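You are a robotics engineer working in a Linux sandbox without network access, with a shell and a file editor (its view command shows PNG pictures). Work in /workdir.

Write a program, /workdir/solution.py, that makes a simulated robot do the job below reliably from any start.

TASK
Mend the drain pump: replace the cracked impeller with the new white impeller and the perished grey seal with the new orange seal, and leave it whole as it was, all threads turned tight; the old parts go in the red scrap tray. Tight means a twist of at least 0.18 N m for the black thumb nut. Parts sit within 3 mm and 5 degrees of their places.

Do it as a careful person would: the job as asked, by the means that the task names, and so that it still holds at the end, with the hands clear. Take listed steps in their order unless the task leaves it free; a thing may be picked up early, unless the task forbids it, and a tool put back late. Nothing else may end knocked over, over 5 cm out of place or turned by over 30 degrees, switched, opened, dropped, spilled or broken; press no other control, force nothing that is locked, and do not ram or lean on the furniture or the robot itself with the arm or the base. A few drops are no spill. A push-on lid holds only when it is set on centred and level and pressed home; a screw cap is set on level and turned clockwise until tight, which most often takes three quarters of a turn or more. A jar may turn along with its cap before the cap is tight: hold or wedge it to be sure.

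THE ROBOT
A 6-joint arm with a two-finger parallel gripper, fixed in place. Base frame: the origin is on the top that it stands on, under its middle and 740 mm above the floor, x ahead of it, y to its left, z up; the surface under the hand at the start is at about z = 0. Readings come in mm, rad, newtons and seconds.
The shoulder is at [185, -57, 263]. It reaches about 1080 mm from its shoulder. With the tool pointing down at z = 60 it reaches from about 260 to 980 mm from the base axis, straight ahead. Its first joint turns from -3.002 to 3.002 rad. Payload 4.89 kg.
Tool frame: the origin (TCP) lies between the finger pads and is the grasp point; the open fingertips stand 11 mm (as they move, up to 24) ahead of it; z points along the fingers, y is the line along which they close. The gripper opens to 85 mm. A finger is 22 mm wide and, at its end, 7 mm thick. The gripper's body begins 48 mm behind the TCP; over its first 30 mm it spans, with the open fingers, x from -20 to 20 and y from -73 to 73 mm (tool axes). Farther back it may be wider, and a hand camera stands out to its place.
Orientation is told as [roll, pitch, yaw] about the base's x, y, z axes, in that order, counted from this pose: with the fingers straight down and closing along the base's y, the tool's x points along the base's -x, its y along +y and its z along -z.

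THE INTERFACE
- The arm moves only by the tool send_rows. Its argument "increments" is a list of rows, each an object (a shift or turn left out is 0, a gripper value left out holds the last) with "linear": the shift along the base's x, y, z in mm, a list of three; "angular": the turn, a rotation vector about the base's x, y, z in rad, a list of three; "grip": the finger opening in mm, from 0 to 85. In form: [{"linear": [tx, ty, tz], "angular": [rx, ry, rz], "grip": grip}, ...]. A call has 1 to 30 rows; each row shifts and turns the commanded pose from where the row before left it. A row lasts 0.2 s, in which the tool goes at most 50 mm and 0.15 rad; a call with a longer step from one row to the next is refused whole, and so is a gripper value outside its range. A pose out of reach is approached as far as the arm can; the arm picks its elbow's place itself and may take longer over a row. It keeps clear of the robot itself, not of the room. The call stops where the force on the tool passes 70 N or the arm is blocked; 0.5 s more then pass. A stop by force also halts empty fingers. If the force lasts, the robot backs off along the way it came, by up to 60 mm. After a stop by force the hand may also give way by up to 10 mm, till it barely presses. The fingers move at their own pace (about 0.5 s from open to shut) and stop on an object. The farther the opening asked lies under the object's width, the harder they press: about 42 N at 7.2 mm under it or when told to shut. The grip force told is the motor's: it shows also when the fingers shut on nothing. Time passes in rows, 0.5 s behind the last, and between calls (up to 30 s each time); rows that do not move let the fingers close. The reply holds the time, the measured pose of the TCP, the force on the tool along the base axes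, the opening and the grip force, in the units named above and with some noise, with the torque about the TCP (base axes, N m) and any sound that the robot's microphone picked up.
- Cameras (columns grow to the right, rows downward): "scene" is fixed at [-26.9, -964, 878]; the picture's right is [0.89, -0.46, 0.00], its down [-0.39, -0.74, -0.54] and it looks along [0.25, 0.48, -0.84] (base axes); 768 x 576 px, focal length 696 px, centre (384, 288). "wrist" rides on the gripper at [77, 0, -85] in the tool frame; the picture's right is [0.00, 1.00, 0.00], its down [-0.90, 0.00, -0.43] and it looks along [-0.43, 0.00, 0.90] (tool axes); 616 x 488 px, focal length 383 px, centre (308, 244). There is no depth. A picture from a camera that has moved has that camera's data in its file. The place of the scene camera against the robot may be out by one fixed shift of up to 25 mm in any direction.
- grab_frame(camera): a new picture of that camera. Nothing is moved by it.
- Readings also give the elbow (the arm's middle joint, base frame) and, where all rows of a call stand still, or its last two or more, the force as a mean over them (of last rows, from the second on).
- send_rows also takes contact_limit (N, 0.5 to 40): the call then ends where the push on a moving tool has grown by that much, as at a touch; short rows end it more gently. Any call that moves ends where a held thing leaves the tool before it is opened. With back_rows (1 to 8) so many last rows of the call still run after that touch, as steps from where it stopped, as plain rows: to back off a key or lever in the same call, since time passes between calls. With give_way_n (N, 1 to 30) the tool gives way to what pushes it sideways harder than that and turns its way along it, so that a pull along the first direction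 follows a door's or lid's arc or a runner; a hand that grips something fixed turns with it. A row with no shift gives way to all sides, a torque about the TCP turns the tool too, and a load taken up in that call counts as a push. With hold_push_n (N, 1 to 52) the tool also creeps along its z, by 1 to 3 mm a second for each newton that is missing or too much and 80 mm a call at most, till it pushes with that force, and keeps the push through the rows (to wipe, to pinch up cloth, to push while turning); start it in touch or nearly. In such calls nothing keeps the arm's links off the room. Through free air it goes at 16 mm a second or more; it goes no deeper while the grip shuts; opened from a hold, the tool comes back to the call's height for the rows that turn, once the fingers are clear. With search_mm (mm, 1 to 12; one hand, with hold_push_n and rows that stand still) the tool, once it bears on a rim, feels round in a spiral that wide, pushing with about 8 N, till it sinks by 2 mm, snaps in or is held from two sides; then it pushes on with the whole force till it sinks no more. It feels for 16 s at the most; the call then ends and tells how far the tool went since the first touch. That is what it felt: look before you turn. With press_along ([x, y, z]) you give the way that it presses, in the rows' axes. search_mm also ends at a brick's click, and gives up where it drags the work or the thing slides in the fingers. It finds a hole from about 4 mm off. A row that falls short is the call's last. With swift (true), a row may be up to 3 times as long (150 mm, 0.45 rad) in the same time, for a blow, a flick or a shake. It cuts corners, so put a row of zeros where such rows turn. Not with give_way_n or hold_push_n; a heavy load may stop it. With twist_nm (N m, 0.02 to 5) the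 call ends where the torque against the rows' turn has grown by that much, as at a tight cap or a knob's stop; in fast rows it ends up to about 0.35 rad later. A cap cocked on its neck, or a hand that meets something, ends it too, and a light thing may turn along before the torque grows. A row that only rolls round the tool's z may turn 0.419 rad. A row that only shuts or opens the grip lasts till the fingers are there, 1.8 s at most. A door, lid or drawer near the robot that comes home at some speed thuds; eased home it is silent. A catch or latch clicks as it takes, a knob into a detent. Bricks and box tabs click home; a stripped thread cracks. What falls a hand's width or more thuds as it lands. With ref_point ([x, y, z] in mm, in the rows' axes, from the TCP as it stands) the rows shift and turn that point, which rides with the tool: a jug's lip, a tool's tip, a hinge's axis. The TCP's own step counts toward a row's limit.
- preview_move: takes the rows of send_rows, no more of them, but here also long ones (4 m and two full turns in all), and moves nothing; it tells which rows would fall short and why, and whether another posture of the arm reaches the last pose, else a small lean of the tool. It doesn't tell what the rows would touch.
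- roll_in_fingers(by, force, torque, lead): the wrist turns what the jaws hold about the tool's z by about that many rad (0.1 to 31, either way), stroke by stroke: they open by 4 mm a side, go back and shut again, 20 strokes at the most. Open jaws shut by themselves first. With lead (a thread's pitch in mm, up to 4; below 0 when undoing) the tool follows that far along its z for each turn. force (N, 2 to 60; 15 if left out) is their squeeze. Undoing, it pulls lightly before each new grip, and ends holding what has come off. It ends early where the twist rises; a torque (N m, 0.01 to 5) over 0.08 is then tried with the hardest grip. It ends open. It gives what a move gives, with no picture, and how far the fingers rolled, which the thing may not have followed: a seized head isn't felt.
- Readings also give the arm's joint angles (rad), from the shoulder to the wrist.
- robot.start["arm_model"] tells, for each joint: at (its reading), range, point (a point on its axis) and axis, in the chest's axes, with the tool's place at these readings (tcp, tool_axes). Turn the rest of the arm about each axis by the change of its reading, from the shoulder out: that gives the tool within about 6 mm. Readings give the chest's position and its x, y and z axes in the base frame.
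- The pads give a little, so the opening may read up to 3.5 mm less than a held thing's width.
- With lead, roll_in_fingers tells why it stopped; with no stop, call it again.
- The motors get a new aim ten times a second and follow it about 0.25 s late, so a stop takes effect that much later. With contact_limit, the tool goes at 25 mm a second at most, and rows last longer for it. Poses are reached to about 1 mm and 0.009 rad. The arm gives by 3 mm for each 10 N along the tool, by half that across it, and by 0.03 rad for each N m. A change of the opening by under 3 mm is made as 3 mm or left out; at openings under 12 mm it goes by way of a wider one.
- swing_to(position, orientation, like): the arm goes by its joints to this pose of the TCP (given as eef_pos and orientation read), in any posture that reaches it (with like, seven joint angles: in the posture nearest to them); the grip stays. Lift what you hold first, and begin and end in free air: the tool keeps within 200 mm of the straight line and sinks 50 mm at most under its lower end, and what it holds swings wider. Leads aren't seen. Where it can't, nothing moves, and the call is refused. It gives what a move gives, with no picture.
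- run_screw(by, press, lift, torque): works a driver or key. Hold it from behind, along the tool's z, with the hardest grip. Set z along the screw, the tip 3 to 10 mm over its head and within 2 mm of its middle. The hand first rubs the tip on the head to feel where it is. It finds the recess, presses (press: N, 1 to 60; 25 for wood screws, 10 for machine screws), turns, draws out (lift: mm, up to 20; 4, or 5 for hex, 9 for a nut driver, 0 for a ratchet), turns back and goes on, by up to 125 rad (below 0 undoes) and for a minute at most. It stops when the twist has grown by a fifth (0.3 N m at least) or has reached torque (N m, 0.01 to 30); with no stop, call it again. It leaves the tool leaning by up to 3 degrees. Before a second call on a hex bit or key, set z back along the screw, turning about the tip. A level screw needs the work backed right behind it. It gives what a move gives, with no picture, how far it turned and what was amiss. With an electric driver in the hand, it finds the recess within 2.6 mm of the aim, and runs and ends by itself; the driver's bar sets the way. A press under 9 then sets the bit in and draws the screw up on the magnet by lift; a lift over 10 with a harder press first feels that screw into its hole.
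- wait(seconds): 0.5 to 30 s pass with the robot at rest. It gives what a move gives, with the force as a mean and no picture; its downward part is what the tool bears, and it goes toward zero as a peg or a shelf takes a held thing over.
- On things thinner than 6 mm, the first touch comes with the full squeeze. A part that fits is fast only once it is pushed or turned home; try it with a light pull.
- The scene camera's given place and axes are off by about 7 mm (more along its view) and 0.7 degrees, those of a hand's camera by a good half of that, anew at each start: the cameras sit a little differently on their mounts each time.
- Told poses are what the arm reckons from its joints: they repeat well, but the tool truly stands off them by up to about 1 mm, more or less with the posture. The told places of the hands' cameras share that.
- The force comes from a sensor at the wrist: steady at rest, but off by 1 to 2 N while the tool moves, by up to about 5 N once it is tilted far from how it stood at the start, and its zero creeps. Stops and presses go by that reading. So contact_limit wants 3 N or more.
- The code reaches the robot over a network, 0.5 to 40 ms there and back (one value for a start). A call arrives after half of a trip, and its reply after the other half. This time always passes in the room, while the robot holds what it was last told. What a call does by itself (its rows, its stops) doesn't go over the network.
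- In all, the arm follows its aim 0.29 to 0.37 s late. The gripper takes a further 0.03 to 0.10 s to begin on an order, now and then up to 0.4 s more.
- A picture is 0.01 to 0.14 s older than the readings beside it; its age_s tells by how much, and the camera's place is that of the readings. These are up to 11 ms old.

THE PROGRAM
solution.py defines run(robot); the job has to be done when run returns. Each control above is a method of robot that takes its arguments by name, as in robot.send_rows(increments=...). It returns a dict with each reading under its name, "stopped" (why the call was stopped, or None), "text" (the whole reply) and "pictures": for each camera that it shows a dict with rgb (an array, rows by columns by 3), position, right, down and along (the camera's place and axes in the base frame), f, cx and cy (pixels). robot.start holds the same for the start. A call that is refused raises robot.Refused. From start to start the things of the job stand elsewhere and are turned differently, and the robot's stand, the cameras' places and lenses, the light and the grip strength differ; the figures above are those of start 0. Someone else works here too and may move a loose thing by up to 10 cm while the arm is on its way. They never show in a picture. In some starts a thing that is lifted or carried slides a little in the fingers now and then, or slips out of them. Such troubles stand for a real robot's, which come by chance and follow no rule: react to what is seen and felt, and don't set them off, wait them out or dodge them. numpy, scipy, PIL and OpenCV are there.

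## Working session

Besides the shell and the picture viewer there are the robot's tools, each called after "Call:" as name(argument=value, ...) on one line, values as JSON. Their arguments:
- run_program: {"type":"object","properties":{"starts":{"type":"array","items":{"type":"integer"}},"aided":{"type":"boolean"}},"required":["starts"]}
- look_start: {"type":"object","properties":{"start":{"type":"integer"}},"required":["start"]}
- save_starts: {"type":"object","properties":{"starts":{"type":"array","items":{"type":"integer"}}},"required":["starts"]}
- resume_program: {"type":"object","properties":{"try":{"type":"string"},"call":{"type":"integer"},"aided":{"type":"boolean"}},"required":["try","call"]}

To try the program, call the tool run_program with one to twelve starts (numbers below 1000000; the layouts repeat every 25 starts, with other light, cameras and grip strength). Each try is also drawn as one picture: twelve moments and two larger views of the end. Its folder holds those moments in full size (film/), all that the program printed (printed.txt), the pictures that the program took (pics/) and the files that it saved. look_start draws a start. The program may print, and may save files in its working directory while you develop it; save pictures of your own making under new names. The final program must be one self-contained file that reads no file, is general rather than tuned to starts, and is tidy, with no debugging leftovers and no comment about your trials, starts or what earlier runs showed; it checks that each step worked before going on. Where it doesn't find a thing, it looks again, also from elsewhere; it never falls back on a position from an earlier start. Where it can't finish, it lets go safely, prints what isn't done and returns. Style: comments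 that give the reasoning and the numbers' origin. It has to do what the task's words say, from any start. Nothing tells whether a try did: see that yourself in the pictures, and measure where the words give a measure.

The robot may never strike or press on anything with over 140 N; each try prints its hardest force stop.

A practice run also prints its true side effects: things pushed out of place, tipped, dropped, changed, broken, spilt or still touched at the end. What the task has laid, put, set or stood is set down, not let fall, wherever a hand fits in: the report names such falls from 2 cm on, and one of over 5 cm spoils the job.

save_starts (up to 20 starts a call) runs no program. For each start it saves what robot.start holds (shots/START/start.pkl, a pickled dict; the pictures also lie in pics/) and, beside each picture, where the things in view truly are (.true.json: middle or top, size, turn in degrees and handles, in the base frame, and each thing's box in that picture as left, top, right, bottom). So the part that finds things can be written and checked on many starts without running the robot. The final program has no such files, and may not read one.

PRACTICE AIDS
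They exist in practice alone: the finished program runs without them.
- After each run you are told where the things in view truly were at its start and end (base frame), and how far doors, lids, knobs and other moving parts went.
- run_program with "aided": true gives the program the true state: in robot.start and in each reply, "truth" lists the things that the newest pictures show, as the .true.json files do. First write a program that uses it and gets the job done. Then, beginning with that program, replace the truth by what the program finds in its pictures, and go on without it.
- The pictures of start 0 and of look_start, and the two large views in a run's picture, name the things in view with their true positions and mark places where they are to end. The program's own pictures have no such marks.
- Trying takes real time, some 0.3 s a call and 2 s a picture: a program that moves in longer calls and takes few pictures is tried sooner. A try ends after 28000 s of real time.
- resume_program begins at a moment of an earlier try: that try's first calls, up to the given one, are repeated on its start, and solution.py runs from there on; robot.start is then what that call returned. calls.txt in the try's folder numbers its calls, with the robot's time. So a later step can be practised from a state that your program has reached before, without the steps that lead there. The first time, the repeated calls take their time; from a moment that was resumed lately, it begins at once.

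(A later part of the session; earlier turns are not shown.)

View /tmp/m.png

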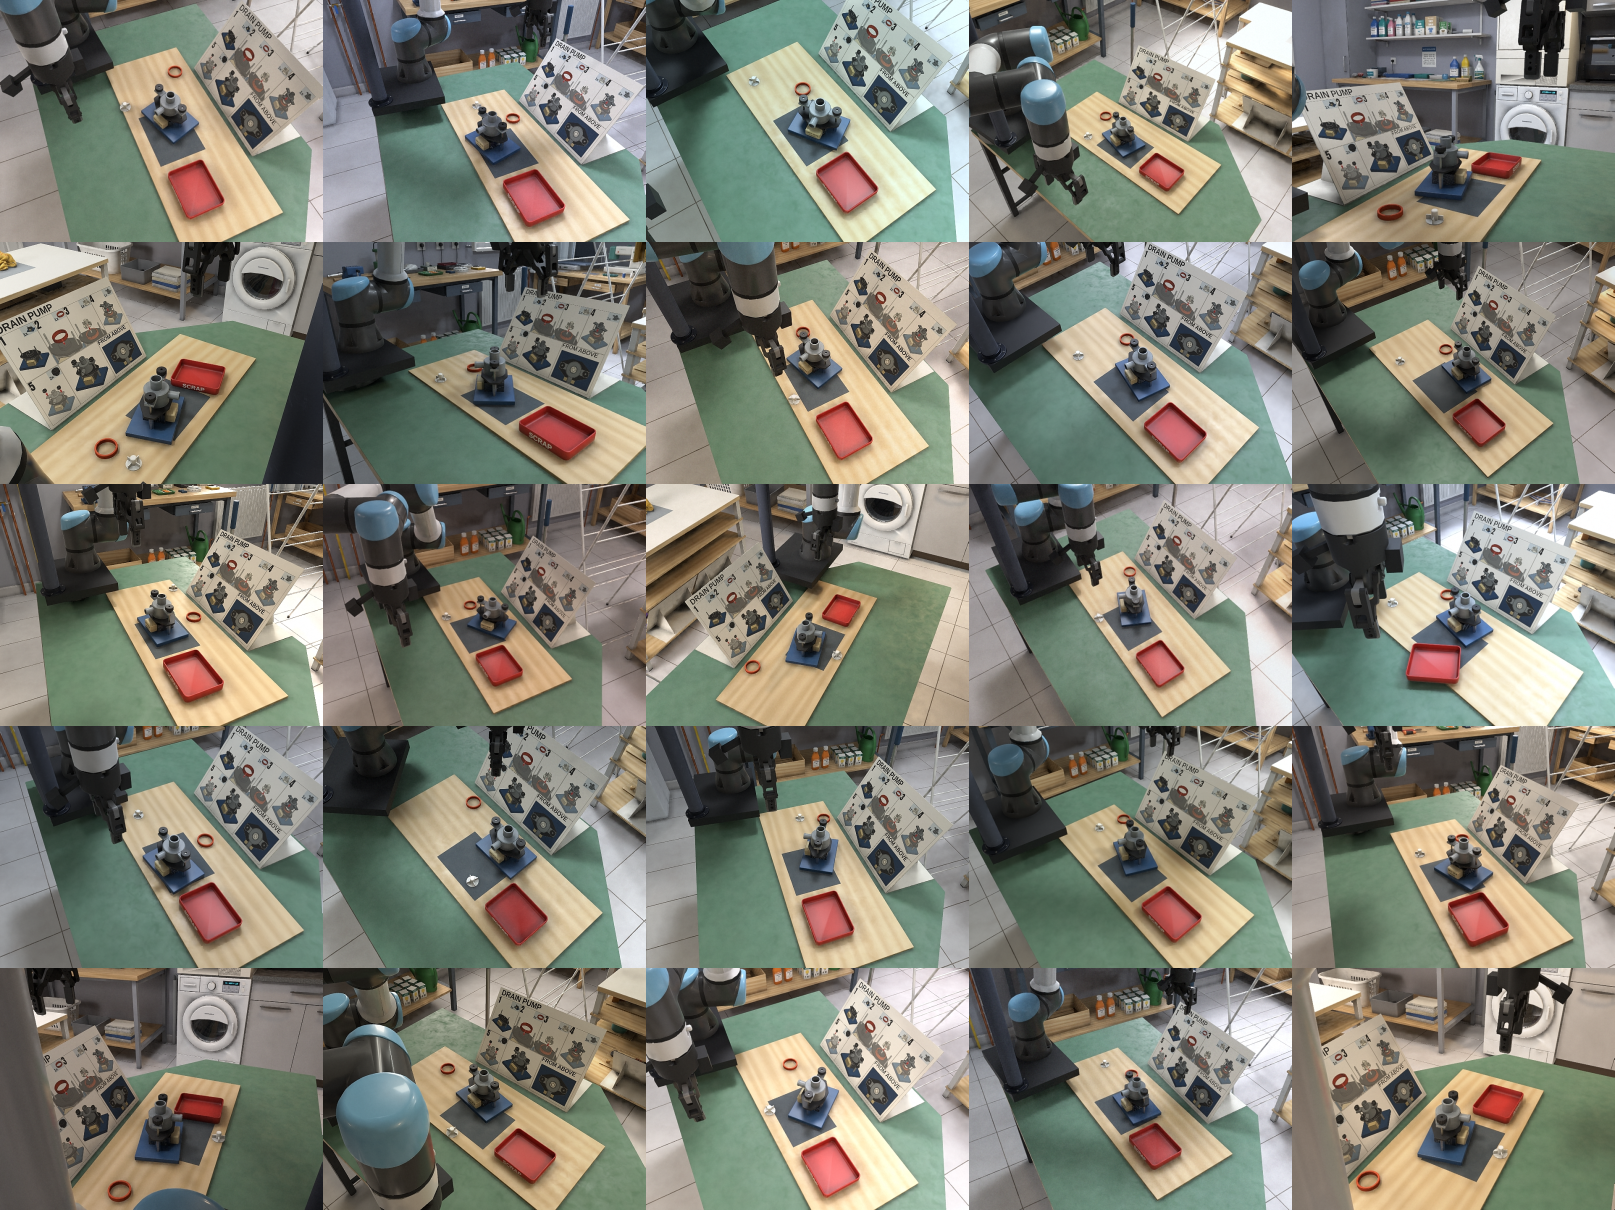

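```bash
cd /workdir; cat dev/base.py | head -120; echo ------; cat dev/e11.py; echo -----; cat runs/016_start0/printed.txt | cut -c1-190 | tail -70
```

```text
import math, pickle, json, time
import numpy as np, cv2
from scipy.spatial.transform import Rotation as Rot

R0 = np.diag([-1.0, 1.0, -1.0])
T0 = time.time()
def rpy2R(o):
    return Rot.from_euler('xyz', o).as_matrix() @ R0
def down(yaw, tilt=0.0):
    return Rot.from_euler('z', yaw).as_matrix() @ Rot.from_euler('y', tilt).as_matrix() @ R0

class Arm:
    def __init__(s, robot):
        s.r = robot; s.last = robot.start; s.n = 0
        if 'eef_pos' not in s.last: s.last = robot.wait(seconds=0.5)
        s.sync()
    def note(s, rep, tag=''):
        s.last = rep
        print('%s t=%.1f w%.0f' % (tag, rep['clock'], time.time() - T0), rep['eef_pos'], rep['orientation'], 'F', rep.get('mean force', rep['contact_force']), 'T', rep['torque'], 'g', rep['grip_width'], rep['grip_force'], 'j7', rep['joint angles'][6], (rep['stopped'] or '')[:75],
              {k: v for k, v in rep.items() if not k.startswith('stopped') and k not in ('stopped', 'text', 'clock', 'eef_pos', 'orientation', 'contact_force', 'mean force', 'torque', 'grip_width', 'grip_force', 'joint angles', 'elbow', 'chest position', 'chest axes', 'truth', 'pictures', "joints allow a turn about the tool's z of")} or '')
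        return rep
    def sync(s):
        s.p = np.array(s.last['eef_pos'], float); s.R = rpy2R(s.last['orientation'])
    def rows(s, rows, tag='rows', **kw):
        rep = s.note(s.r.send_rows(increments=rows, **kw), tag)
        if rep['stopped'] or 'hold_push_n' in kw: s.sync()
        else:
            for r in rows:
                s.p = s.p + r.get('linear', [0, 0, 0]); s.R = Rot.from_rotvec(r.get('angular', [0, 0, 0])).as_matrix() @ s.R
        return rep
    def move(s, p=None, R=None, grip=None, step=45.0, astep=0.14, tail=0, tag='move', **kw):
        p = s.p if p is None else np.array(p, float)
        R = s.R if R is None else R
        d = p - s.p; w = Rot.from_matrix(R @ s.R.T).as_rotvec()
        n = max(1, int(math.ceil(max(np.linalg.norm(d) / step, np.linalg.norm(w) / astep))))
        rows = [{'linear': list(map(float, d / n)), 'angular': list(map(float, w / n))} for _ in range(n)]
        if grip is not None: rows[0]['grip'] = float(grip)
        rows += [{} for _ in range(tail)]
        while rows:
            rep = s.rows(rows[:30], tag, **kw); rows = rows[30:]
            if rep['stopped']: return rep
        return rep
    def spin_rows(s, ang, dz=0.0, rate=0.415):
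        n = int(math.ceil(abs(ang) / rate))
        return [{'angular': [0.0, 0.0, float(ang / n)], 'linear': [0.0, 0.0, float(dz / n)]} for _ in range(n)]
    def to_j7(s, j):
        return s.rows(s.spin_rows(s.last['joint angles'][6] - j), 'spin')
    def to_yaw(s, yaw):
        j = s.last['joint angles']
        t = (j[0] - yaw + math.pi) % (2 * math.pi) - math.pi
        s.to_j7(t)
        s.move(R=down(yaw))
    def grip(s, w, n=1):
        return s.rows([{'grip': float(w)}] + [{} for _ in range(n-1)], 'grip')
    def pic(s, name, cam='wrist'):
        rep = s.r.grab_frame(camera=cam)
        P = rep['pictures'][cam]
        pickle.dump({'pic': P, 'rep': {k: v for k, v in rep.items() if k != 'pictures'}, 'last': {k: v for k, v in s.last.items() if k != 'pictures'}}, open(name + '.pkl', 'wb'))
        cv2.imwrite(name + '.png', P['rgb'][:, :, ::-1])
        return P
    def look(s, target, yaw, tilt, dist, name):
        R = down(yaw, tilt)
        cam = np.array(target, float) - R @ np.array([-0.4314, 0, 0.9021]) * dist
        p = cam - R @ np.array([77, 0, -85.0])
        s.move(p, R, tail=1)
        return s.pic(name)
    def tr(s, *names):
        print('   TRUTH', [(t['name'][-12:], t.get('centre'), t.get('yaw'), t.get('tilt')) for t in s.last['truth'] if any(n in t['name'] for n in names)])
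def truth(rep, name):
    return [t for t in rep['truth'] if t['name'] == name]
def fine(a, p, n=2):
    a.move(p)
    for _ in range(n):
        e = np.array(p, float) - a.last['eef_pos']
        if np.abs(e).max() < 0.3: break
        a.rows([{'linear': list(map(float, e * 0.8))}], 'fine')
    a.sync()
------
def tq(a, n=3):
    v = [a.r.wait(seconds=0.5)['torque'][2] for _ in range(n)]
    print('   twist', v)
    return np.mean(v)
def nz(a, st):
    return [t for t in a.last['truth'] if 'nut' in t['name'] and np.hypot(*(np.array(t['centre'][:2]) - st)) < 10][0]['centre'][2]
def run(robot):
    a = Arm(robot)
    S = [(232.9, -420.2), (258.8, -524.9)]
    a.move([*S[0], 185]); a.to_yaw(0.25)
    src, st = (249.9, -240.4), S[1]
    a.move([*src, 185], down(-1.5), grip=40); a.move([*src, 80], tail=1)
    fine(a, [*src, 38.5]); a.grip(24, 2)
    a.move([*src, 185]); a.move([*st, 185]); a.to_j7(-2.85)
    fine(a, [*st, 160]); a.tr('nut')
    a.move([*st, 145], contact_limit=3, step=1.0); a.tr('nut')
    for k in range(9):
        if k: a.grip(24, 1)
        rep = a.rows(a.spin_rows(-5.7, -0.907), 'turn', twist_nm=0.15); a.tr('nut', 'chamber')
        a.rows([{'grip': 34}]); a.to_j7(-2.85); a.sync()
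        a.move([*st, nz(a, st) + 19.5])
        if rep['stopped']: break
    for n, lim in [(0, 0.15), (0, 0.2), (0, 0.25), (0, 0.3), (1, 0.2), (1, 0.3), (0, 0.3)]:
        st = S[n]
        if np.hypot(*(a.p[:2] - st)) > 5:
            a.move([*a.p[:2], 175], grip=36); a.move([*st, 175]); fine(a, [*st, 144])
        a.rows([{'grip': 36}]); a.to_j7(-2.8); a.grip(0, 2); a.tr('nut', 'chamber')
        print('LIM', n, lim)
        for i in range(2):
            rep = a.rows(a.spin_rows(-2.7, -0.43, 0.09 if lim < 0.25 else 0.04)[:30], 'tight', twist_nm=lim); a.tr('nut', 'chamber', 'motor')
            if rep['stopped']: break
        a.rows([{'grip': 36}]); a.sync(); a.tr('nut')
    a.to_j7(0)
    rep = robot.roll_in_fingers(by=2.0, force=30, torque=0.3, lead=1.0); a.note(rep); print(rep['text']); a.sync(); a.tr('nut', 'chamber', 'motor')
-----
   TRUTH [('pump chamber', [233.0, -477.0, 110.0], -76.0, 0), ('ck thumb nut', [233.0, -420.0, 127.0], -113.0, 0), ('ck thumb nut', [259.0, -525.0, 126.0], 133.0, 0)]
LIM 0 0.15
tight t=577.0 w196 [233.1, -419.8, 143.5] [-0.002, 0.005, -1.291] F [-0.6, -1.0, 0.3] T [0.02, -0.08, 0.0] g 26.3 41.8 j7 -0.187  
   TRUTH [('pump motor', [246.0, -473.0, 70.0], -76.0, 0), ('pump chamber', [233.0, -477.0, 110.0], -76.0, 0), ('ck thumb nut', [233.0, -420.0, 126.0], 97.0, 0), ('ck thumb nut', [259.0, -52
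tight t=580.6 w208 [233.3, -419.9, 143.4] [0.0, 0.008, -2.082] F [-0.1, 2.8, 0.1] T [-0.13, -0.15, -0.11] g 26.3 41.9 j7 0.6 stopped in row 10: the torque grew by the amount asked; the comma
   TRUTH [('pump motor', [246.0, -473.0, 70.0], -76.0, 0), ('pump chamber', [233.0, -477.0, 110.0], -76.0, 0), ('ck thumb nut', [233.0, -420.0, 126.0], 51.0, 0), ('ck thumb nut', [259.0, -52
rows t=582.8 w211 [233.1, -419.7, 142.1] [0.0, 0.008, -2.074] F [0.06, 0.06, -0.4] T [0.05, -0.04, 0.02] g 35.9 0.1 j7 0.59  
   TRUTH [('ck thumb nut', [233.0, -420.0, 126.0], 51.0, 0), ('ck thumb nut', [259.0, -525.0, 126.0], 133.0, 0)]
rows t=583.7 w212 [233.1, -419.7, 142.1] [0.0, 0.008, -2.074] F [-0.03, -0.25, -0.13] T [0.03, -0.06, 0.03] g 35.9 0.0 j7 0.59  
spin t=586.1 w214 [233.1, -419.3, 141.7] [-0.004, 0.009, 1.313] F [-0.3, -0.2, -0.1] T [0.02, -0.06, 0.0] g 35.9 0.0 j7 -2.791  
grip t=587.4 w217 [233.1, -419.2, 142.0] [-0.002, 0.01, 1.311] F [-0.31, -0.2, -0.08] T [-0.11, -0.33, -0.1] g 26.6 41.6 j7 -2.789  
   TRUTH [('pump chamber', [233.0, -477.0, 110.0], -76.0, 0), ('ck thumb nut', [233.0, -420.0, 126.0], 51.0, 0), ('ck thumb nut', [259.0, -525.0, 126.0], 133.0, 0)]
LIM 0 0.2
tight t=588.5 w220 [233.1, -419.2, 141.9] [-0.002, 0.011, 1.213] F [0.1, -0.6, 0.4] T [0.15, 0.33, -0.14] g 26.6 41.8 j7 -2.69 stopped in row 3: the torque grew by the amount asked; the comm
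   TRUTH [('pump motor', [246.0, -473.0, 70.0], -76.0, 0), ('pump chamber', [233.0, -477.0, 110.0], -76.0, 0), ('ck thumb nut', [233.0, -420.0, 126.0], 46.0, 0), ('ck thumb nut', [259.0, -52
rows t=589.6 w222 [233.1, -419.2, 141.9] [-0.002, 0.011, 1.225] F [0.21, -0.04, 0.09] T [0.01, -0.01, 0.02] g 36.3 0.1 j7 -2.704  
   TRUTH [('ck thumb nut', [233.0, -420.0, 126.0], 46.0, 0), ('ck thumb nut', [259.0, -525.0, 126.0], 133.0, 0)]
rows t=590.5 w223 [233.1, -419.2, 141.9] [-0.002, 0.011, 1.225] F [0.25, -0.09, 0.04] T [-0.01, 0.0, 0.02] g 36.3 0.1 j7 -2.704  
spin t=591.4 w224 [233.1, -419.2, 141.8] [-0.002, 0.01, 1.323] F [0.0, 0.0, 0.1] T [-0.01, 0.0, 0.0] g 36.3 0.1 j7 -2.801  
grip t=592.7 w227 [233.1, -419.2, 141.9] [-0.002, 0.01, 1.323] F [-0.3, 0.06, 0.55] T [0.03, 0.36, 0.06] g 26.6 41.9 j7 -2.801  
   TRUTH [('pump chamber', [233.0, -477.0, 110.0], -76.0, 0), ('ck thumb nut', [233.0, -420.0, 126.0], 46.0, 0), ('ck thumb nut', [259.0, -525.0, 126.0], 133.0, 0)]
LIM 0 0.25
tight t=597.9 w243 [233.5, -419.2, 141.8] [0.0, 0.01, 0.784] F [0.5, 1.0, 0.8] T [0.01, 0.09, -0.3] g 25.9 41.5 j7 -2.258 stopped in row 15: the torque grew by the amount asked; the commande
   TRUTH [('pump motor', [246.0, -473.0, 70.0], -76.0, 0), ('pump chamber', [233.0, -477.0, 110.0], -76.0, 0), ('ck thumb nut', [233.0, -420.0, 126.0], 30.0, 0), ('ck thumb nut', [259.0, -52
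rows t=598.9 w245 [233.5, -419.2, 141.8] [0.0, 0.011, 0.794] F [0.24, 0.19, -0.22] T [-0.04, 0.02, 0.03] g 35.9 0.1 j7 -2.267  
   TRUTH [('ck thumb nut', [233.0, -420.0, 126.0], 30.0, 0), ('ck thumb nut', [259.0, -525.0, 126.0], 133.0, 0)]
rows t=599.8 w246 [233.5, -419.2, 141.8] [0.0, 0.011, 0.794] F [0.18, 0.25, -0.22] T [-0.05, 0.0, 0.04] g 35.9 0.1 j7 -2.267  
spin t=600.9 w247 [233.7, -419.1, 141.6] [-0.002, 0.01, 1.328] F [0.2, 0.3, 0.0] T [-0.05, 0.0, 0.01] g 35.9 0.1 j7 -2.805  
grip t=602.2 w251 [233.3, -419.1, 141.6] [0.0, 0.01, 1.326] F [-1.24, 0.53, 0.54] T [-0.15, -0.22, 0.01] g 25.9 41.2 j7 -2.805  
   TRUTH [('pump chamber', [233.0, -477.0, 110.0], -76.0, 0), ('ck thumb nut', [233.0, -420.0, 126.0], 30.0, 0), ('ck thumb nut', [259.0, -525.0, 126.0], 133.0, 0)]
LIM 0 0.3
tight t=603.2 w254 [233.3, -419.1, 141.6] [0.0, 0.011, 1.307] F [0.4, -0.1, 0.5] T [0.06, 0.15, -0.31] g 25.9 41.6 j7 -2.786 stopped in row 3: the torque grew by the amount asked; the comman
   TRUTH [('pump motor', [246.0, -473.0, 70.0], -76.0, 0), ('pump chamber', [233.0, -477.0, 110.0], -76.0, 0), ('ck thumb nut', [233.0, -420.0, 126.0], 30.0, 0), ('ck thumb nut', [259.0, -52
rows t=604.3 w256 [233.3, -419.1, 141.6] [0.0, 0.011, 1.318] F [0.26, -0.09, 0.19] T [0.01, 0.0, 0.02] g 35.9 0.0 j7 -2.794  
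   TRUTH [('ck thumb nut', [233.0, -420.0, 126.0], 30.0, 0), ('ck thumb nut', [259.0, -525.0, 126.0], 133.0, 0)]
move t=605.1 w257 [233.3, -419.0, 175.0] [0.0, 0.012, 1.318] F [0.2, 0.4, -0.9] T [-0.05, 0.02, -0.01] g 35.9 0.0 j7 -2.794  
move t=606.4 w258 [258.4, -525.0, 175.4] [0.002, 0.009, 1.318] F [0.0, -0.1, -0.1] T [-0.01, -0.01, 0.0] g 35.9 0.1 j7 -2.766  
move t=607.3 w259 [258.9, -525.1, 145.0] [0.0, 0.011, 1.318] F [0.1, -0.2, 0.5] T [0.01, 0.0, 0.02] g 35.9 0.1 j7 -2.765  
fine t=608.2 w260 [258.8, -525.0, 143.6] [0.0, 0.011, 1.318] F [0.2, 0.0, 0.5] T [-0.02, 0.0, 0.01] g 35.9 0.0 j7 -2.765  
fine t=609.1 w261 [258.8, -525.0, 143.6] [0.0, 0.011, 1.318] F [-0.2, -0.1, 0.5] T [0.01, -0.04, 0.01] g 35.9 0.0 j7 -2.765  
rows t=610.0 w262 [258.8, -525.0, 143.6] [0.0, 0.011, 1.318] F [-0.05, -0.14, 0.5] T [0.0, -0.02, 0.02] g 35.9 0.0 j7 -2.765  
spin t=610.9 w263 [258.8, -525.0, 143.6] [0.0, 0.011, 1.353] F [0.1, 0.6, 0.7] T [-0.08, 0.0, 0.01] g 35.9 0.0 j7 -2.801  
grip t=612.1 w267 [258.6, -525.0, 143.7] [0.0, 0.011, 1.353] F [-0.37, 0.68, 0.97] T [-0.03, 0.06, -0.06] g 26.6 42.3 j7 -2.801  
   TRUTH [('pump chamber', [233.0, -477.0, 110.0], -76.0, 0), ('ck thumb nut', [233.0, -420.0, 126.0], 30.0, 0), ('ck thumb nut', [259.0, -525.0, 126.0], 133.0, 0)]
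LIM 1 0.2
tight t=613.0 w270 [258.6, -525.0, 143.4] [0.0, 0.011, 1.34] F [-0.2, -0.4, 0.0] T [0.03, -0.07, -0.25] g 26.6 41.7 j7 -2.789 stopped in row 2: the torque grew by the amount asked; the comma
   TRUTH [('pump motor', [246.0, -473.0, 70.0], -76.0, 0), ('pump chamber', [233.0, -477.0, 110.0], -76.0, 0), ('ck thumb nut', [233.0, -420.0, 126.0], 30.0, 0), ('ck thumb nut', [259.0, -52
rows t=614.0 w272 [258.6, -525.0, 143.4] [0.0, 0.01, 1.351] F [-0.12, -0.11, -0.07] T [0.02, -0.04, 0.03] g 36.3 0.1 j7 -2.8  
   TRUTH [('ck thumb nut', [233.0, -420.0, 126.0], 30.0, 0), ('ck thumb nut', [259.0, -525.0, 126.0], 130.0, 0)]
rows t=614.9 w272 [258.6, -525.0, 143.4] [0.0, 0.01, 1.351] F [0.02, -0.05, 0.26] T [0.0, -0.03, 0.03] g 36.3 0.1 j7 -2.8  
Traceback (most recent call last):
  File "solution.py", line 104, in run
    a.rows([{'grip': 36}]); a.to_j7(-2.8); a.grip(0, 2); a.tr('nut', 'chamber')
                            ~~~~~~~^^^^^^
  File "solution.py", line 47, in to_j7
    return s.rows(s.spin_rows(s.last['joint angles'][6] - j), 'spin')
           ~~~~~~^^^^^^^^^^^^^^^^^^^^^^^^^^^^^^^^^^^^^^^^^^^^^^^^^^^^
  File "solution.py", line 25, in rows
    rep = s.note(s.r.send_rows(increments=rows, **kw), tag)
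                 ~~~~~~~~~~~~~^^^^^^^^^^^^^^^^^^^^^^^
Refused: the rows must be a list of 1 to 30 entries
```

```bash
cd /workdir; cat dev/e2.py | head -60; echo ----; grep -v TRUTH runs/005_start0/printed.txt | cut -c1-170 | sed -n 1,60p
```

```text
def nuts(robot):
    rep = robot.grab_frame(camera='wrist')
    print([(t['name'], t.get('centre'), t.get('yaw'), t.get('tilt')) for t in rep['truth'] if 'nut' in t['name'] or 'motor' in t['name']])
def run(robot):
    a = Arm(robot)
    a.move([233, -420, 250], down(0.25), grip=45)
    a.move([233, -420, 170], tail=2); a.pic('n0')
    a.move([233, -420, 147], tail=2, contact_limit=5); a.pic('n1')
    for k in range(6):
        rep = a.note(robot.roll_in_fingers(by=-6.28, force=20, lead=-1.0), 'roll')
        print(rep['text']); print(rep.keys())
        nuts(robot)
        if 'off' in rep['text']: break
    a.sync(); a.pic('n2')
----
move t=2.4 [233.6, -420.2, 249.6] [0.002, 0.0, 0.251] F [-0.3, 0.0, -0.2] T [-0.02, -0.07, 0.01] w 45.1 gf 0.1 stop None j [-1.478, -0.01, 0.0, 2.105, 2.093, 1.571, -1.73
move t=3.8 [233.1, -420.0, 169.2] [0.002, -0.004, 0.25] F [-0.1, -0.2, 0.4] T [0.02, -0.02, -0.01] w 45.1 gf 0.0 stop None j [-1.48, 0.126, 0.0, 2.217, 2.339, 1.567, -1.7
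move t=5.9 [233.2, -420.0, 146.7] [0.002, -0.004, 0.25] F [0.2, -0.3, 0.4] T [0.03, 0.03, 0.0] w 45.1 gf 0.1 stop None j [-1.48, 0.175, 0.0, 2.239, 2.412, 1.567, -1.731]
roll t=48.1 [232.3, -419.7, 147.1] [-0.002, -0.007, 0.243] F [0.0, -0.3, 0.2] T [0.02, 0.01, 0.02] w 40.7 gf 0.1 stop None j [-1.485, 0.171, 0.0, 2.243, 2.414, 1.564, -1.
clock: 48.1
eef_pos: [232.3, -419.7, 147.1]
orientation: [-0.002, -0.007, 0.243]
contact_force: [0.0, -0.3, 0.2]
mean force: [0.04, -0.25, 0.12]
torque: [0.02, 0.01, 0.02]
grip_width: 40.7
grip_force: 0.1
joint angles: [-1.485, 0.171, 0.0, 2.243, 2.414, 1.564, -1.726]
elbow: [73.0, -70.8, 681.9]
chest position: [-0.0, -0.1, 263.0]
chest axes: [[1.0, 0.0, 0.0], [0.0, 1.0, 0.0], [0.0, 0.0, 1.0]]
fingers rolled: -6.283
strokes: 4
dict_keys(['stopped', 'text', 'clock', 'eef_pos', 'orientation', 'contact_force', 'mean force', 'torque', 'grip_width', 'grip_force', 'joint angles', 'elbow', 'chest posi
[('pump motor', [246.0, -473.0, 70.0], -76.0, 0), ('black thumb nut', [233.0, -420.0, 127.0], -76.0, 0), ('black thumb nut', [259.0, -525.0, 126.0], -76.0, 0)]
roll t=82.2 [233.0, -419.8, 147.8] [0.012, -0.014, 0.237] F [-0.2, -0.1, -0.3] T [0.0, -0.04, 0.01] w 40.7 gf 0.0 stop None j [-1.485, 0.173, 0.0, 2.232, 2.393, 1.559, -1
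clock: 82.2
eef_pos: [233.0, -419.8, 147.8]
orientation: [0.012, -0.014, 0.237]
contact_force: [-0.2, -0.1, -0.3]
mean force: [-0.09, -0.06, -0.36]
torque: [0.0, -0.04, 0.01]
grip_width: 40.7
grip_force: 0.0
joint angles: [-1.485, 0.173, 0.0, 2.232, 2.393, 1.559, -1.724]
elbow: [73.0, -72.1, 681.9]
chest position: [-0.0, -0.1, 263.0]
chest axes: [[1.0, 0.0, 0.0], [0.0, 1.0, 0.0], [0.0, 0.0, 1.0]]
fingers rolled: -6.283
strokes: 3
dict_keys(['stopped', 'text', 'clock', 'eef_pos', 'orientation', 'contact_force', 'mean force', 'torque', 'grip_width', 'grip_force', 'joint angles', 'elbow', 'chest posi
[('pump motor', [246.0, -472.0, 70.0], -76.0, 0), ('black thumb nut', [233.0, -420.0, 128.0], -75.0, 0), ('black thumb nut', [259.0, -525.0, 126.0], -76.0, 0)]
roll t=115.4 [232.6, -419.9, 148.9] [0.021, -0.009, 0.227] F [-0.6, 0.1, -0.4] T [0.0, -0.08, 0.01] w 40.7 gf 0.0 stop None j [-1.484, 0.173, 0.0, 2.225, 2.377, 1.566, -1
clock: 115.4
eef_pos: [232.6, -419.9, 148.9]
orientation: [0.021, -0.009, 0.227]
contact_force: [-0.6, 0.1, -0.4]
mean force: [-0.39, 0.12, -0.3]
torque: [0.0, -0.08, 0.01]
grip_width: 40.7
grip_force: 0.0
joint angles: [-1.484, 0.173, 0.0, 2.225, 2.377, 1.566, -1.71]
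elbow: [73.0, -72.1, 681.9]
chest position: [-0.0, -0.1, 263.0]
chest axes: [[1.0, 0.0, 0.0], [0.0, 1.0, 0.0], [0.0, 0.0, 1.0]]
fingers rolled: -6.283
strokes: 3
dict_keys(['stopped', 'text', 'clock', 'eef_pos', 'orientation', 'contact_force', 'mean force', 'torque', 'grip_width', 'grip_force', 'joint angles', 'elbow', 'chest posi
[('pump motor', [246.0, -472.0, 70.0], -76.0, 0), ('black thumb nut', [233.0, -420.0, 129.0], -74.0, 0), ('black thumb nut', [259.0, -525.0, 126.0], -76.0, 0)]
roll t=149.1 [233.2, -419.6, 149.8] [0.019, -0.007, 0.222] F [0.3, 0.2, -0.6] T [-0.07, 0.02, 0.03] w 40.7 gf 0.0 stop None j [-1.482, 0.171, 0.0, 2.225, 2.375, 1.567, -1
clock: 149.1
eef_pos: [233.2, -419.6, 149.8]
orientation: [0.019, -0.007, 0.222]
contact_force: [0.3, 0.2, -0.6]
mean force: [0.1, 0.17, -0.59]
```

```bash
cd /workdir; for i in 5 6 7; do echo "== e$i"; cat dev/e$i.py; done
```

```text
== e5
def fine(a, p, n=3):
    for _ in range(n):
        e = np.array(p, float) - a.last['eef_pos']
        if np.abs(e).max() < 0.15: break
        a.rows([{'linear': list(map(float, e))}], 'fine')
    a.sync()
def run(robot):
    a = Arm(robot)
    C = [245.9, -472.6]; Y = 0.25 - math.pi / 2
    a.move([192, -700, 186], down(0.25)); a.pic('t0')
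    a.move([192, -700, 58])
    a.move([192, -700, 45], contact_limit=3, step=1.5)
    a.grip(30); a.move([192, -700, 200], grip=85); a.tr('crack')
    a.look([*C, 92], 0.25, 0.445, 160, 'j0')
    a.look([*C, 92], 0.25, -0.3, 140, 'j1')
    a.move([*C, 190], down(0.25)); a.to_yaw(Y)
    a.move([*C, 130], grip=68, tail=1); a.pic('j2')
    fine(a, [*C, 110])
    a.move([*C, 85], contact_limit=3, step=1.5)
    a.move(a.p + [0, 0, 3.2]); a.pic('j3')
    a.grip(49, 3)
    for k in range(12):
        a.move(a.p + [0, 0, 2], tail=3); a.tr('perish', 'motor')
    a.move(a.p + [0, 0, 60], step=10, tail=1); a.pic('j4'); a.tr('perish', 'motor')
    a.move([192, -765, 186], down(0.25))
    a.move([192, -765, 45])
    a.move([192, -765, 25], contact_limit=3, step=1.5)
    a.move(a.p + [0, 0, 0.5])
    a.grip(64); a.move([192, -765, 200], grip=85); a.tr('perish')
    a.look([192, -734, 13], 0.25, 0, 250, 't1')
    a.move([*C, 220])
    a.look([*C, 92], 0.25, 0.445, 160, 'k0')
    a.look([*C, 92], 0.25, -0.6, 150, 'k1')
    a.move([*C, 170], down(0.25), tail=1); a.pic('k2')
    for i, y in enumerate([0.25 - math.pi / 2, 0.25 - math.pi, 0.25 + math.pi / 2]):
        a.to_yaw(y); a.pic('k%d' % (3 + i))
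    a.to_yaw(Y)
    S = [366, -293]
    a.move([*S, 170], grip=68); a.move([*S, 70], tail=1); a.pic('l0')
    fine(a, [*S, 40])
    a.move([*S, 20], contact_limit=3, step=1.5)
    a.move(a.p + [0, 0, 4.5]); a.pic('l1')
    a.grip(55, 3); a.pic('l2')
    a.grip(51, 3); a.pic('l3')
    a.grip(44, 3); a.pic('l4')
    a.grip(64, 3); a.pic('l5'); a.tr('orange')
    a.grip(54.5, 3)
    a.move(a.p + [0, 0, 20], step=5, tail=1); a.tr('orange')
    a.move([*S, 170]); a.move([*C, 170]); a.move([*C, 135], tail=1); a.pic('l6'); a.tr('orange')
    fine(a, [*C, 115]); a.pic('l7')
    a.move([*C, 90], contact_limit=3, step=1.0); a.tr('orange', 'motor'); a.pic('l8')
    for k in range(8):
        a.move(a.p + [0, 0, -1.5], tail=3); a.tr('orange', 'motor')
        if a.last['mean force'][2] > 25: break
    a.pic('l9')
== e6
def fine(a, p, n=2):
    a.move(p)
    for _ in range(n):
        e = np.array(p, float) - a.last['eef_pos']
        if np.abs(e).max() < 0.25: break
        a.rows([{'linear': list(map(float, e * 0.8))}], 'fine')
    a.sync()
def T(a, name):
    return truth(a.last, name)[0]
def run(robot):
    a = Arm(robot)
    C = np.array([245.9, -472.7]); Y = 0.25 - math.pi / 2
    ey = np.array([-math.sin(Y), math.cos(Y)])
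    a.move([192, -695, 186], down(Y))
    a.move([192, -695, 58])
    a.move([192, -695, 45], contact_limit=3, step=1.5)
    a.grip(26); a.move([192, -695, 200]); a.pic('t0'); a.tr('crack')
    a.move([*C, 200], grip=68); a.move([*C, 130], tail=1); a.pic('j2')
    a.move([*C, 95.5], step=10)
    a.grip(0, 3)
    for k in range(10):
        a.move(a.p + [0, 0, 4], tail=2); a.tr('perish')
        if a.last['stopped']: break
    a.pic('j3')
    if T(a, 'perished grey seal')['centre'][2] < 100:
        print('DROPPED; again')
        a.grip(68); a.move([*C, 97], step=10); a.grip(49, 3)
        for k in range(10):
            a.move(a.p + [0, 0, 4], tail=2); a.tr('perish')
            if a.last['stopped']: break
        a.pic('j4')
    if T(a, 'perished grey seal')['centre'][2] < 100:
        print('DROPPED; wall')
        t = T(a, 'perished grey seal')
        p = np.array(t['centre'][:2]) + 24.5 * ey
        a.move([*C, 150], grip=16); a.move([*p, 150]); a.move([*p, 113], step=5, contact_limit=4); a.grip(0, 3); a.pic('j5')
        for k in range(5):
            a.move(a.p + [0, 0, 8], tail=2); a.tr('perish')
    a.move([*a.p[:2], 186], step=20); a.tr('perish')
    a.move([192, -755, 186], step=25); a.pic('j6'); a.tr('perish')
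    a.move([192, -755, 48])
    a.move([192, -755, 25], contact_limit=3, step=1.5)
    a.move(a.p + [0, 0, 0.5])
    a.grip(62 if a.last['grip_width'] > 12 else 14); a.move([192, -755, 200]); a.tr('perish')
    a.look([192, -734, 13], Y, 0, 250, 't1')
    a.move([*C, 220], grip=85)
    a.look([*C, 92], Y, 0.445, 170, 'k0')
    a.move([*C, 170], down(Y), tail=1); a.pic('k1')
    a.move([*C, 140], tail=1); a.pic('k2')
    S = np.array([366, -293]); p = S + 24.5 * ey
    a.move([*C, 170]); a.move([*p, 170], grip=18); a.move([*p, 70], tail=1); a.pic('l0')
    fine(a, [*p, 21 - 5 + 24.4])
    a.grip(0, 3); a.pic('l1'); a.tr('orange')
    a.move(a.p + [0, 0, 30], step=10, tail=1); a.pic('l2'); a.tr('orange')
    a.move([*p, 175]); t = T(a, 'new orange seal'); off = np.array(t['centre']) - a.last['eef_pos']; print('off', off)
    p = C - off[:2]
    a.move([*p, 175]); a.move([*p, 140], tail=1); a.pic('l3'); a.tr('orange')
    fine(a, [*p, 123]); a.pic('l4'); a.tr('orange')
    a.move([*p, 105], contact_limit=4, step=1.0); a.tr('orange', 'motor'); a.pic('l5')
    for k in range(3):
        a.move(a.p + [0, 0, -1.5], tail=3); a.tr('orange', 'motor')
        if a.last['mean force'][2] > 8: break
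    a.rows([{'linear': [0, 0, 1.0]}])
    a.grip(13, 2); a.tr('orange', 'motor')
    a.move([*p, 135], step=10); a.tr('orange', 'motor')
    a.move([*C, 135], grip=45, tail=1); a.pic('l6')
    a.move([*C, 118]); a.move([*C, 104], contact_limit=6, step=1.0); a.tr('orange', 'motor')
    for k in range(6):
        a.move(a.p + [0, 0, -2], tail=3); a.tr('orange', 'motor')
        if a.last['mean force'][2] > 25: break
    a.move([*C, 140], tail=1); a.pic('l7'); a.tr('orange', 'motor')
    I = np.array([128, -357]); yi = math.radians(-79)
    a.move([*C, 190], grip=28); a.move([*I, 190], down(yi)); a.move([*I, 90], tail=1); a.pic('m0')
    fine(a, [*I, 47]); a.grip(0, 3); a.pic('m1')
    a.move([*I, 180]); a.move([*C, 180], down(Y), tail=1); a.pic('m2'); a.tr('white')
    fine(a, [*C, 145]); a.pic('m3')
    a.move([*C, 122], contact_limit=4, step=1.0); a.tr('white', 'motor')
    for k in range(10):
        a.move(a.p + [0, 0, -2], tail=3); a.tr('white', 'motor')
        if a.last['mean force'][2] > 35: break
    a.sync(); a.pic('m4')
== e7
def fine(a, p, n=2):
    a.move(p)
    for _ in range(n):
        e = np.array(p, float) - a.last['eef_pos']
        if np.abs(e).max() < 0.3: break
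        a.rows([{'linear': list(map(float, e * 0.8))}], 'fine')
    a.sync()
def T(a, name):
    return truth(a.last, name)[0]
def run(robot):
    a = Arm(robot)
    C = np.array([245.9, -472.6]); Y = 0.25 - math.pi / 2
    ey = np.array([-math.sin(Y), math.cos(Y)])
    a.move([192, -695, 186], down(Y))
    a.move([192, -695, 58])
    a.move([192, -695, 45], contact_limit=3, step=1.5)
    a.grip(26); a.move([192, -695, 200])
    a.move([*C, 200], grip=68); a.move([*C, 130], tail=1); a.pic('j2')
    a.move([*C, 96], step=10)
    a.grip(50, 2); z0 = a.last['eef_pos'][2]
    while a.last['eef_pos'][2] < z0 + 7:
        a.move(a.p + [0, 0, min(3, max(1, z0 + 7.3 - a.last['eef_pos'][2]))], tail=2); a.tr('perish')
    a.grip(68); a.tr('perish')
    a.move([*C, 135]); p = C + 24 * ey
    a.move([*p, 135], grip=14, tail=1); a.pic('j3'); a.tr('perish')
    fine(a, [*p, 124])
    a.move([*p, 113], step=1.5, contact_limit=3); a.pic('j4'); a.grip(0, 2); a.pic('j5')
    for k in range(3):
        a.move(a.p + [0, 0, 2], tail=2); a.tr('perish')
    a.move([*a.p[:2], 186], step=20); a.tr('perish')
    if T(a, 'perished grey seal')['centre'][2] < 120: return
    q = np.array([190, -762]) + 24 * ey
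    a.move([*q, 186]); a.pic('j6'); a.tr('perish')
    a.move([*q, 52])
    a.move([*q, 35], contact_limit=3, step=1.5)
    a.grip(14); a.move([*q, 200]); a.tr('perish')
    a.look([192, -734, 13], Y, 0, 250, 't1')
    a.move([*C, 220], grip=85)
    a.look([*C, 92], Y, 0.445, 170, 'k0')
    a.move([*C, 170], down(Y), tail=1); a.pic('k1')
    a.move([*C, 140], tail=1); a.pic('k2')
    S = np.array([366, -293]); p = S + 24.3 * ey
    a.move([*C, 170]); a.move([*p, 170], grip=16); a.move([*p, 70], tail=1); a.pic('l0')
    fine(a, [*p, 21 - 5 + 24.4])
    a.grip(0, 2)
    a.move([*p, 175]); t = T(a, 'new orange seal'); off = np.array(t['centre']) - a.last['eef_pos']; print('off', off)
    p = C - off[:2]
    a.move([*p, 175]); a.move([*p, 140], tail=1); a.pic('l3'); a.tr('orange')
    fine(a, [*p, 123]); a.pic('l4'); a.tr('orange')
    a.move([*p, 105], contact_limit=3, step=1.0); a.tr('orange', 'motor'); a.pic('l5')
    for k in range(2):
        a.move(a.p + [0, 0, -1.0], tail=3); a.tr('orange', 'motor')
        if a.last['mean force'][2] > 4: break
    a.grip(13, 2); a.tr('orange', 'motor')
    a.move([*p, 135], step=10); a.tr('orange', 'motor')
    a.move([*C, 135], grip=45, tail=1); a.pic('l6')
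    a.move([*C, 122]); a.move([*C, 104], contact_limit=10, step=1.5); a.tr('orange', 'motor')
    for k in range(6):
        a.move(a.p + [0, 0, -3], tail=3); a.tr('orange', 'motor')
        if a.last['mean force'][2] > 25: break
    a.move([*C, 140], tail=1); a.pic('l7'); a.tr('orange', 'motor')
    if T(a, 'new orange seal')['centre'][2] > 83: return
    I = np.array([128, -357]); yi = math.radians(-79)
    a.move([*C, 190], grip=28); a.move([*I, 190], down(yi)); a.move([*I, 90], tail=1); a.pic('m0')
    fine(a, [*I, 47]); a.grip(0, 2); a.pic('m1')
    a.move([*I, 180]); a.move([*C, 180], down(Y), tail=1); a.pic('m2'); a.tr('white')
    fine(a, [*C, 146]); a.pic('m3')
    a.move([*C, 122], contact_limit=4, step=1.0); a.tr('white', 'motor')
    for k in range(14):
        a.move(a.p + [0, 0, -2], tail=2); a.tr('white', 'motor')
        if a.last['mean force'][2] > 35: break
    a.sync(); a.pic('m4')
    a.rows([{'linear': [0, 0, 10]}]); a.sync()
    a.grip(26); a.move([*C, 200]); a.pic('m5'); a.tr('white', 'orange')
```

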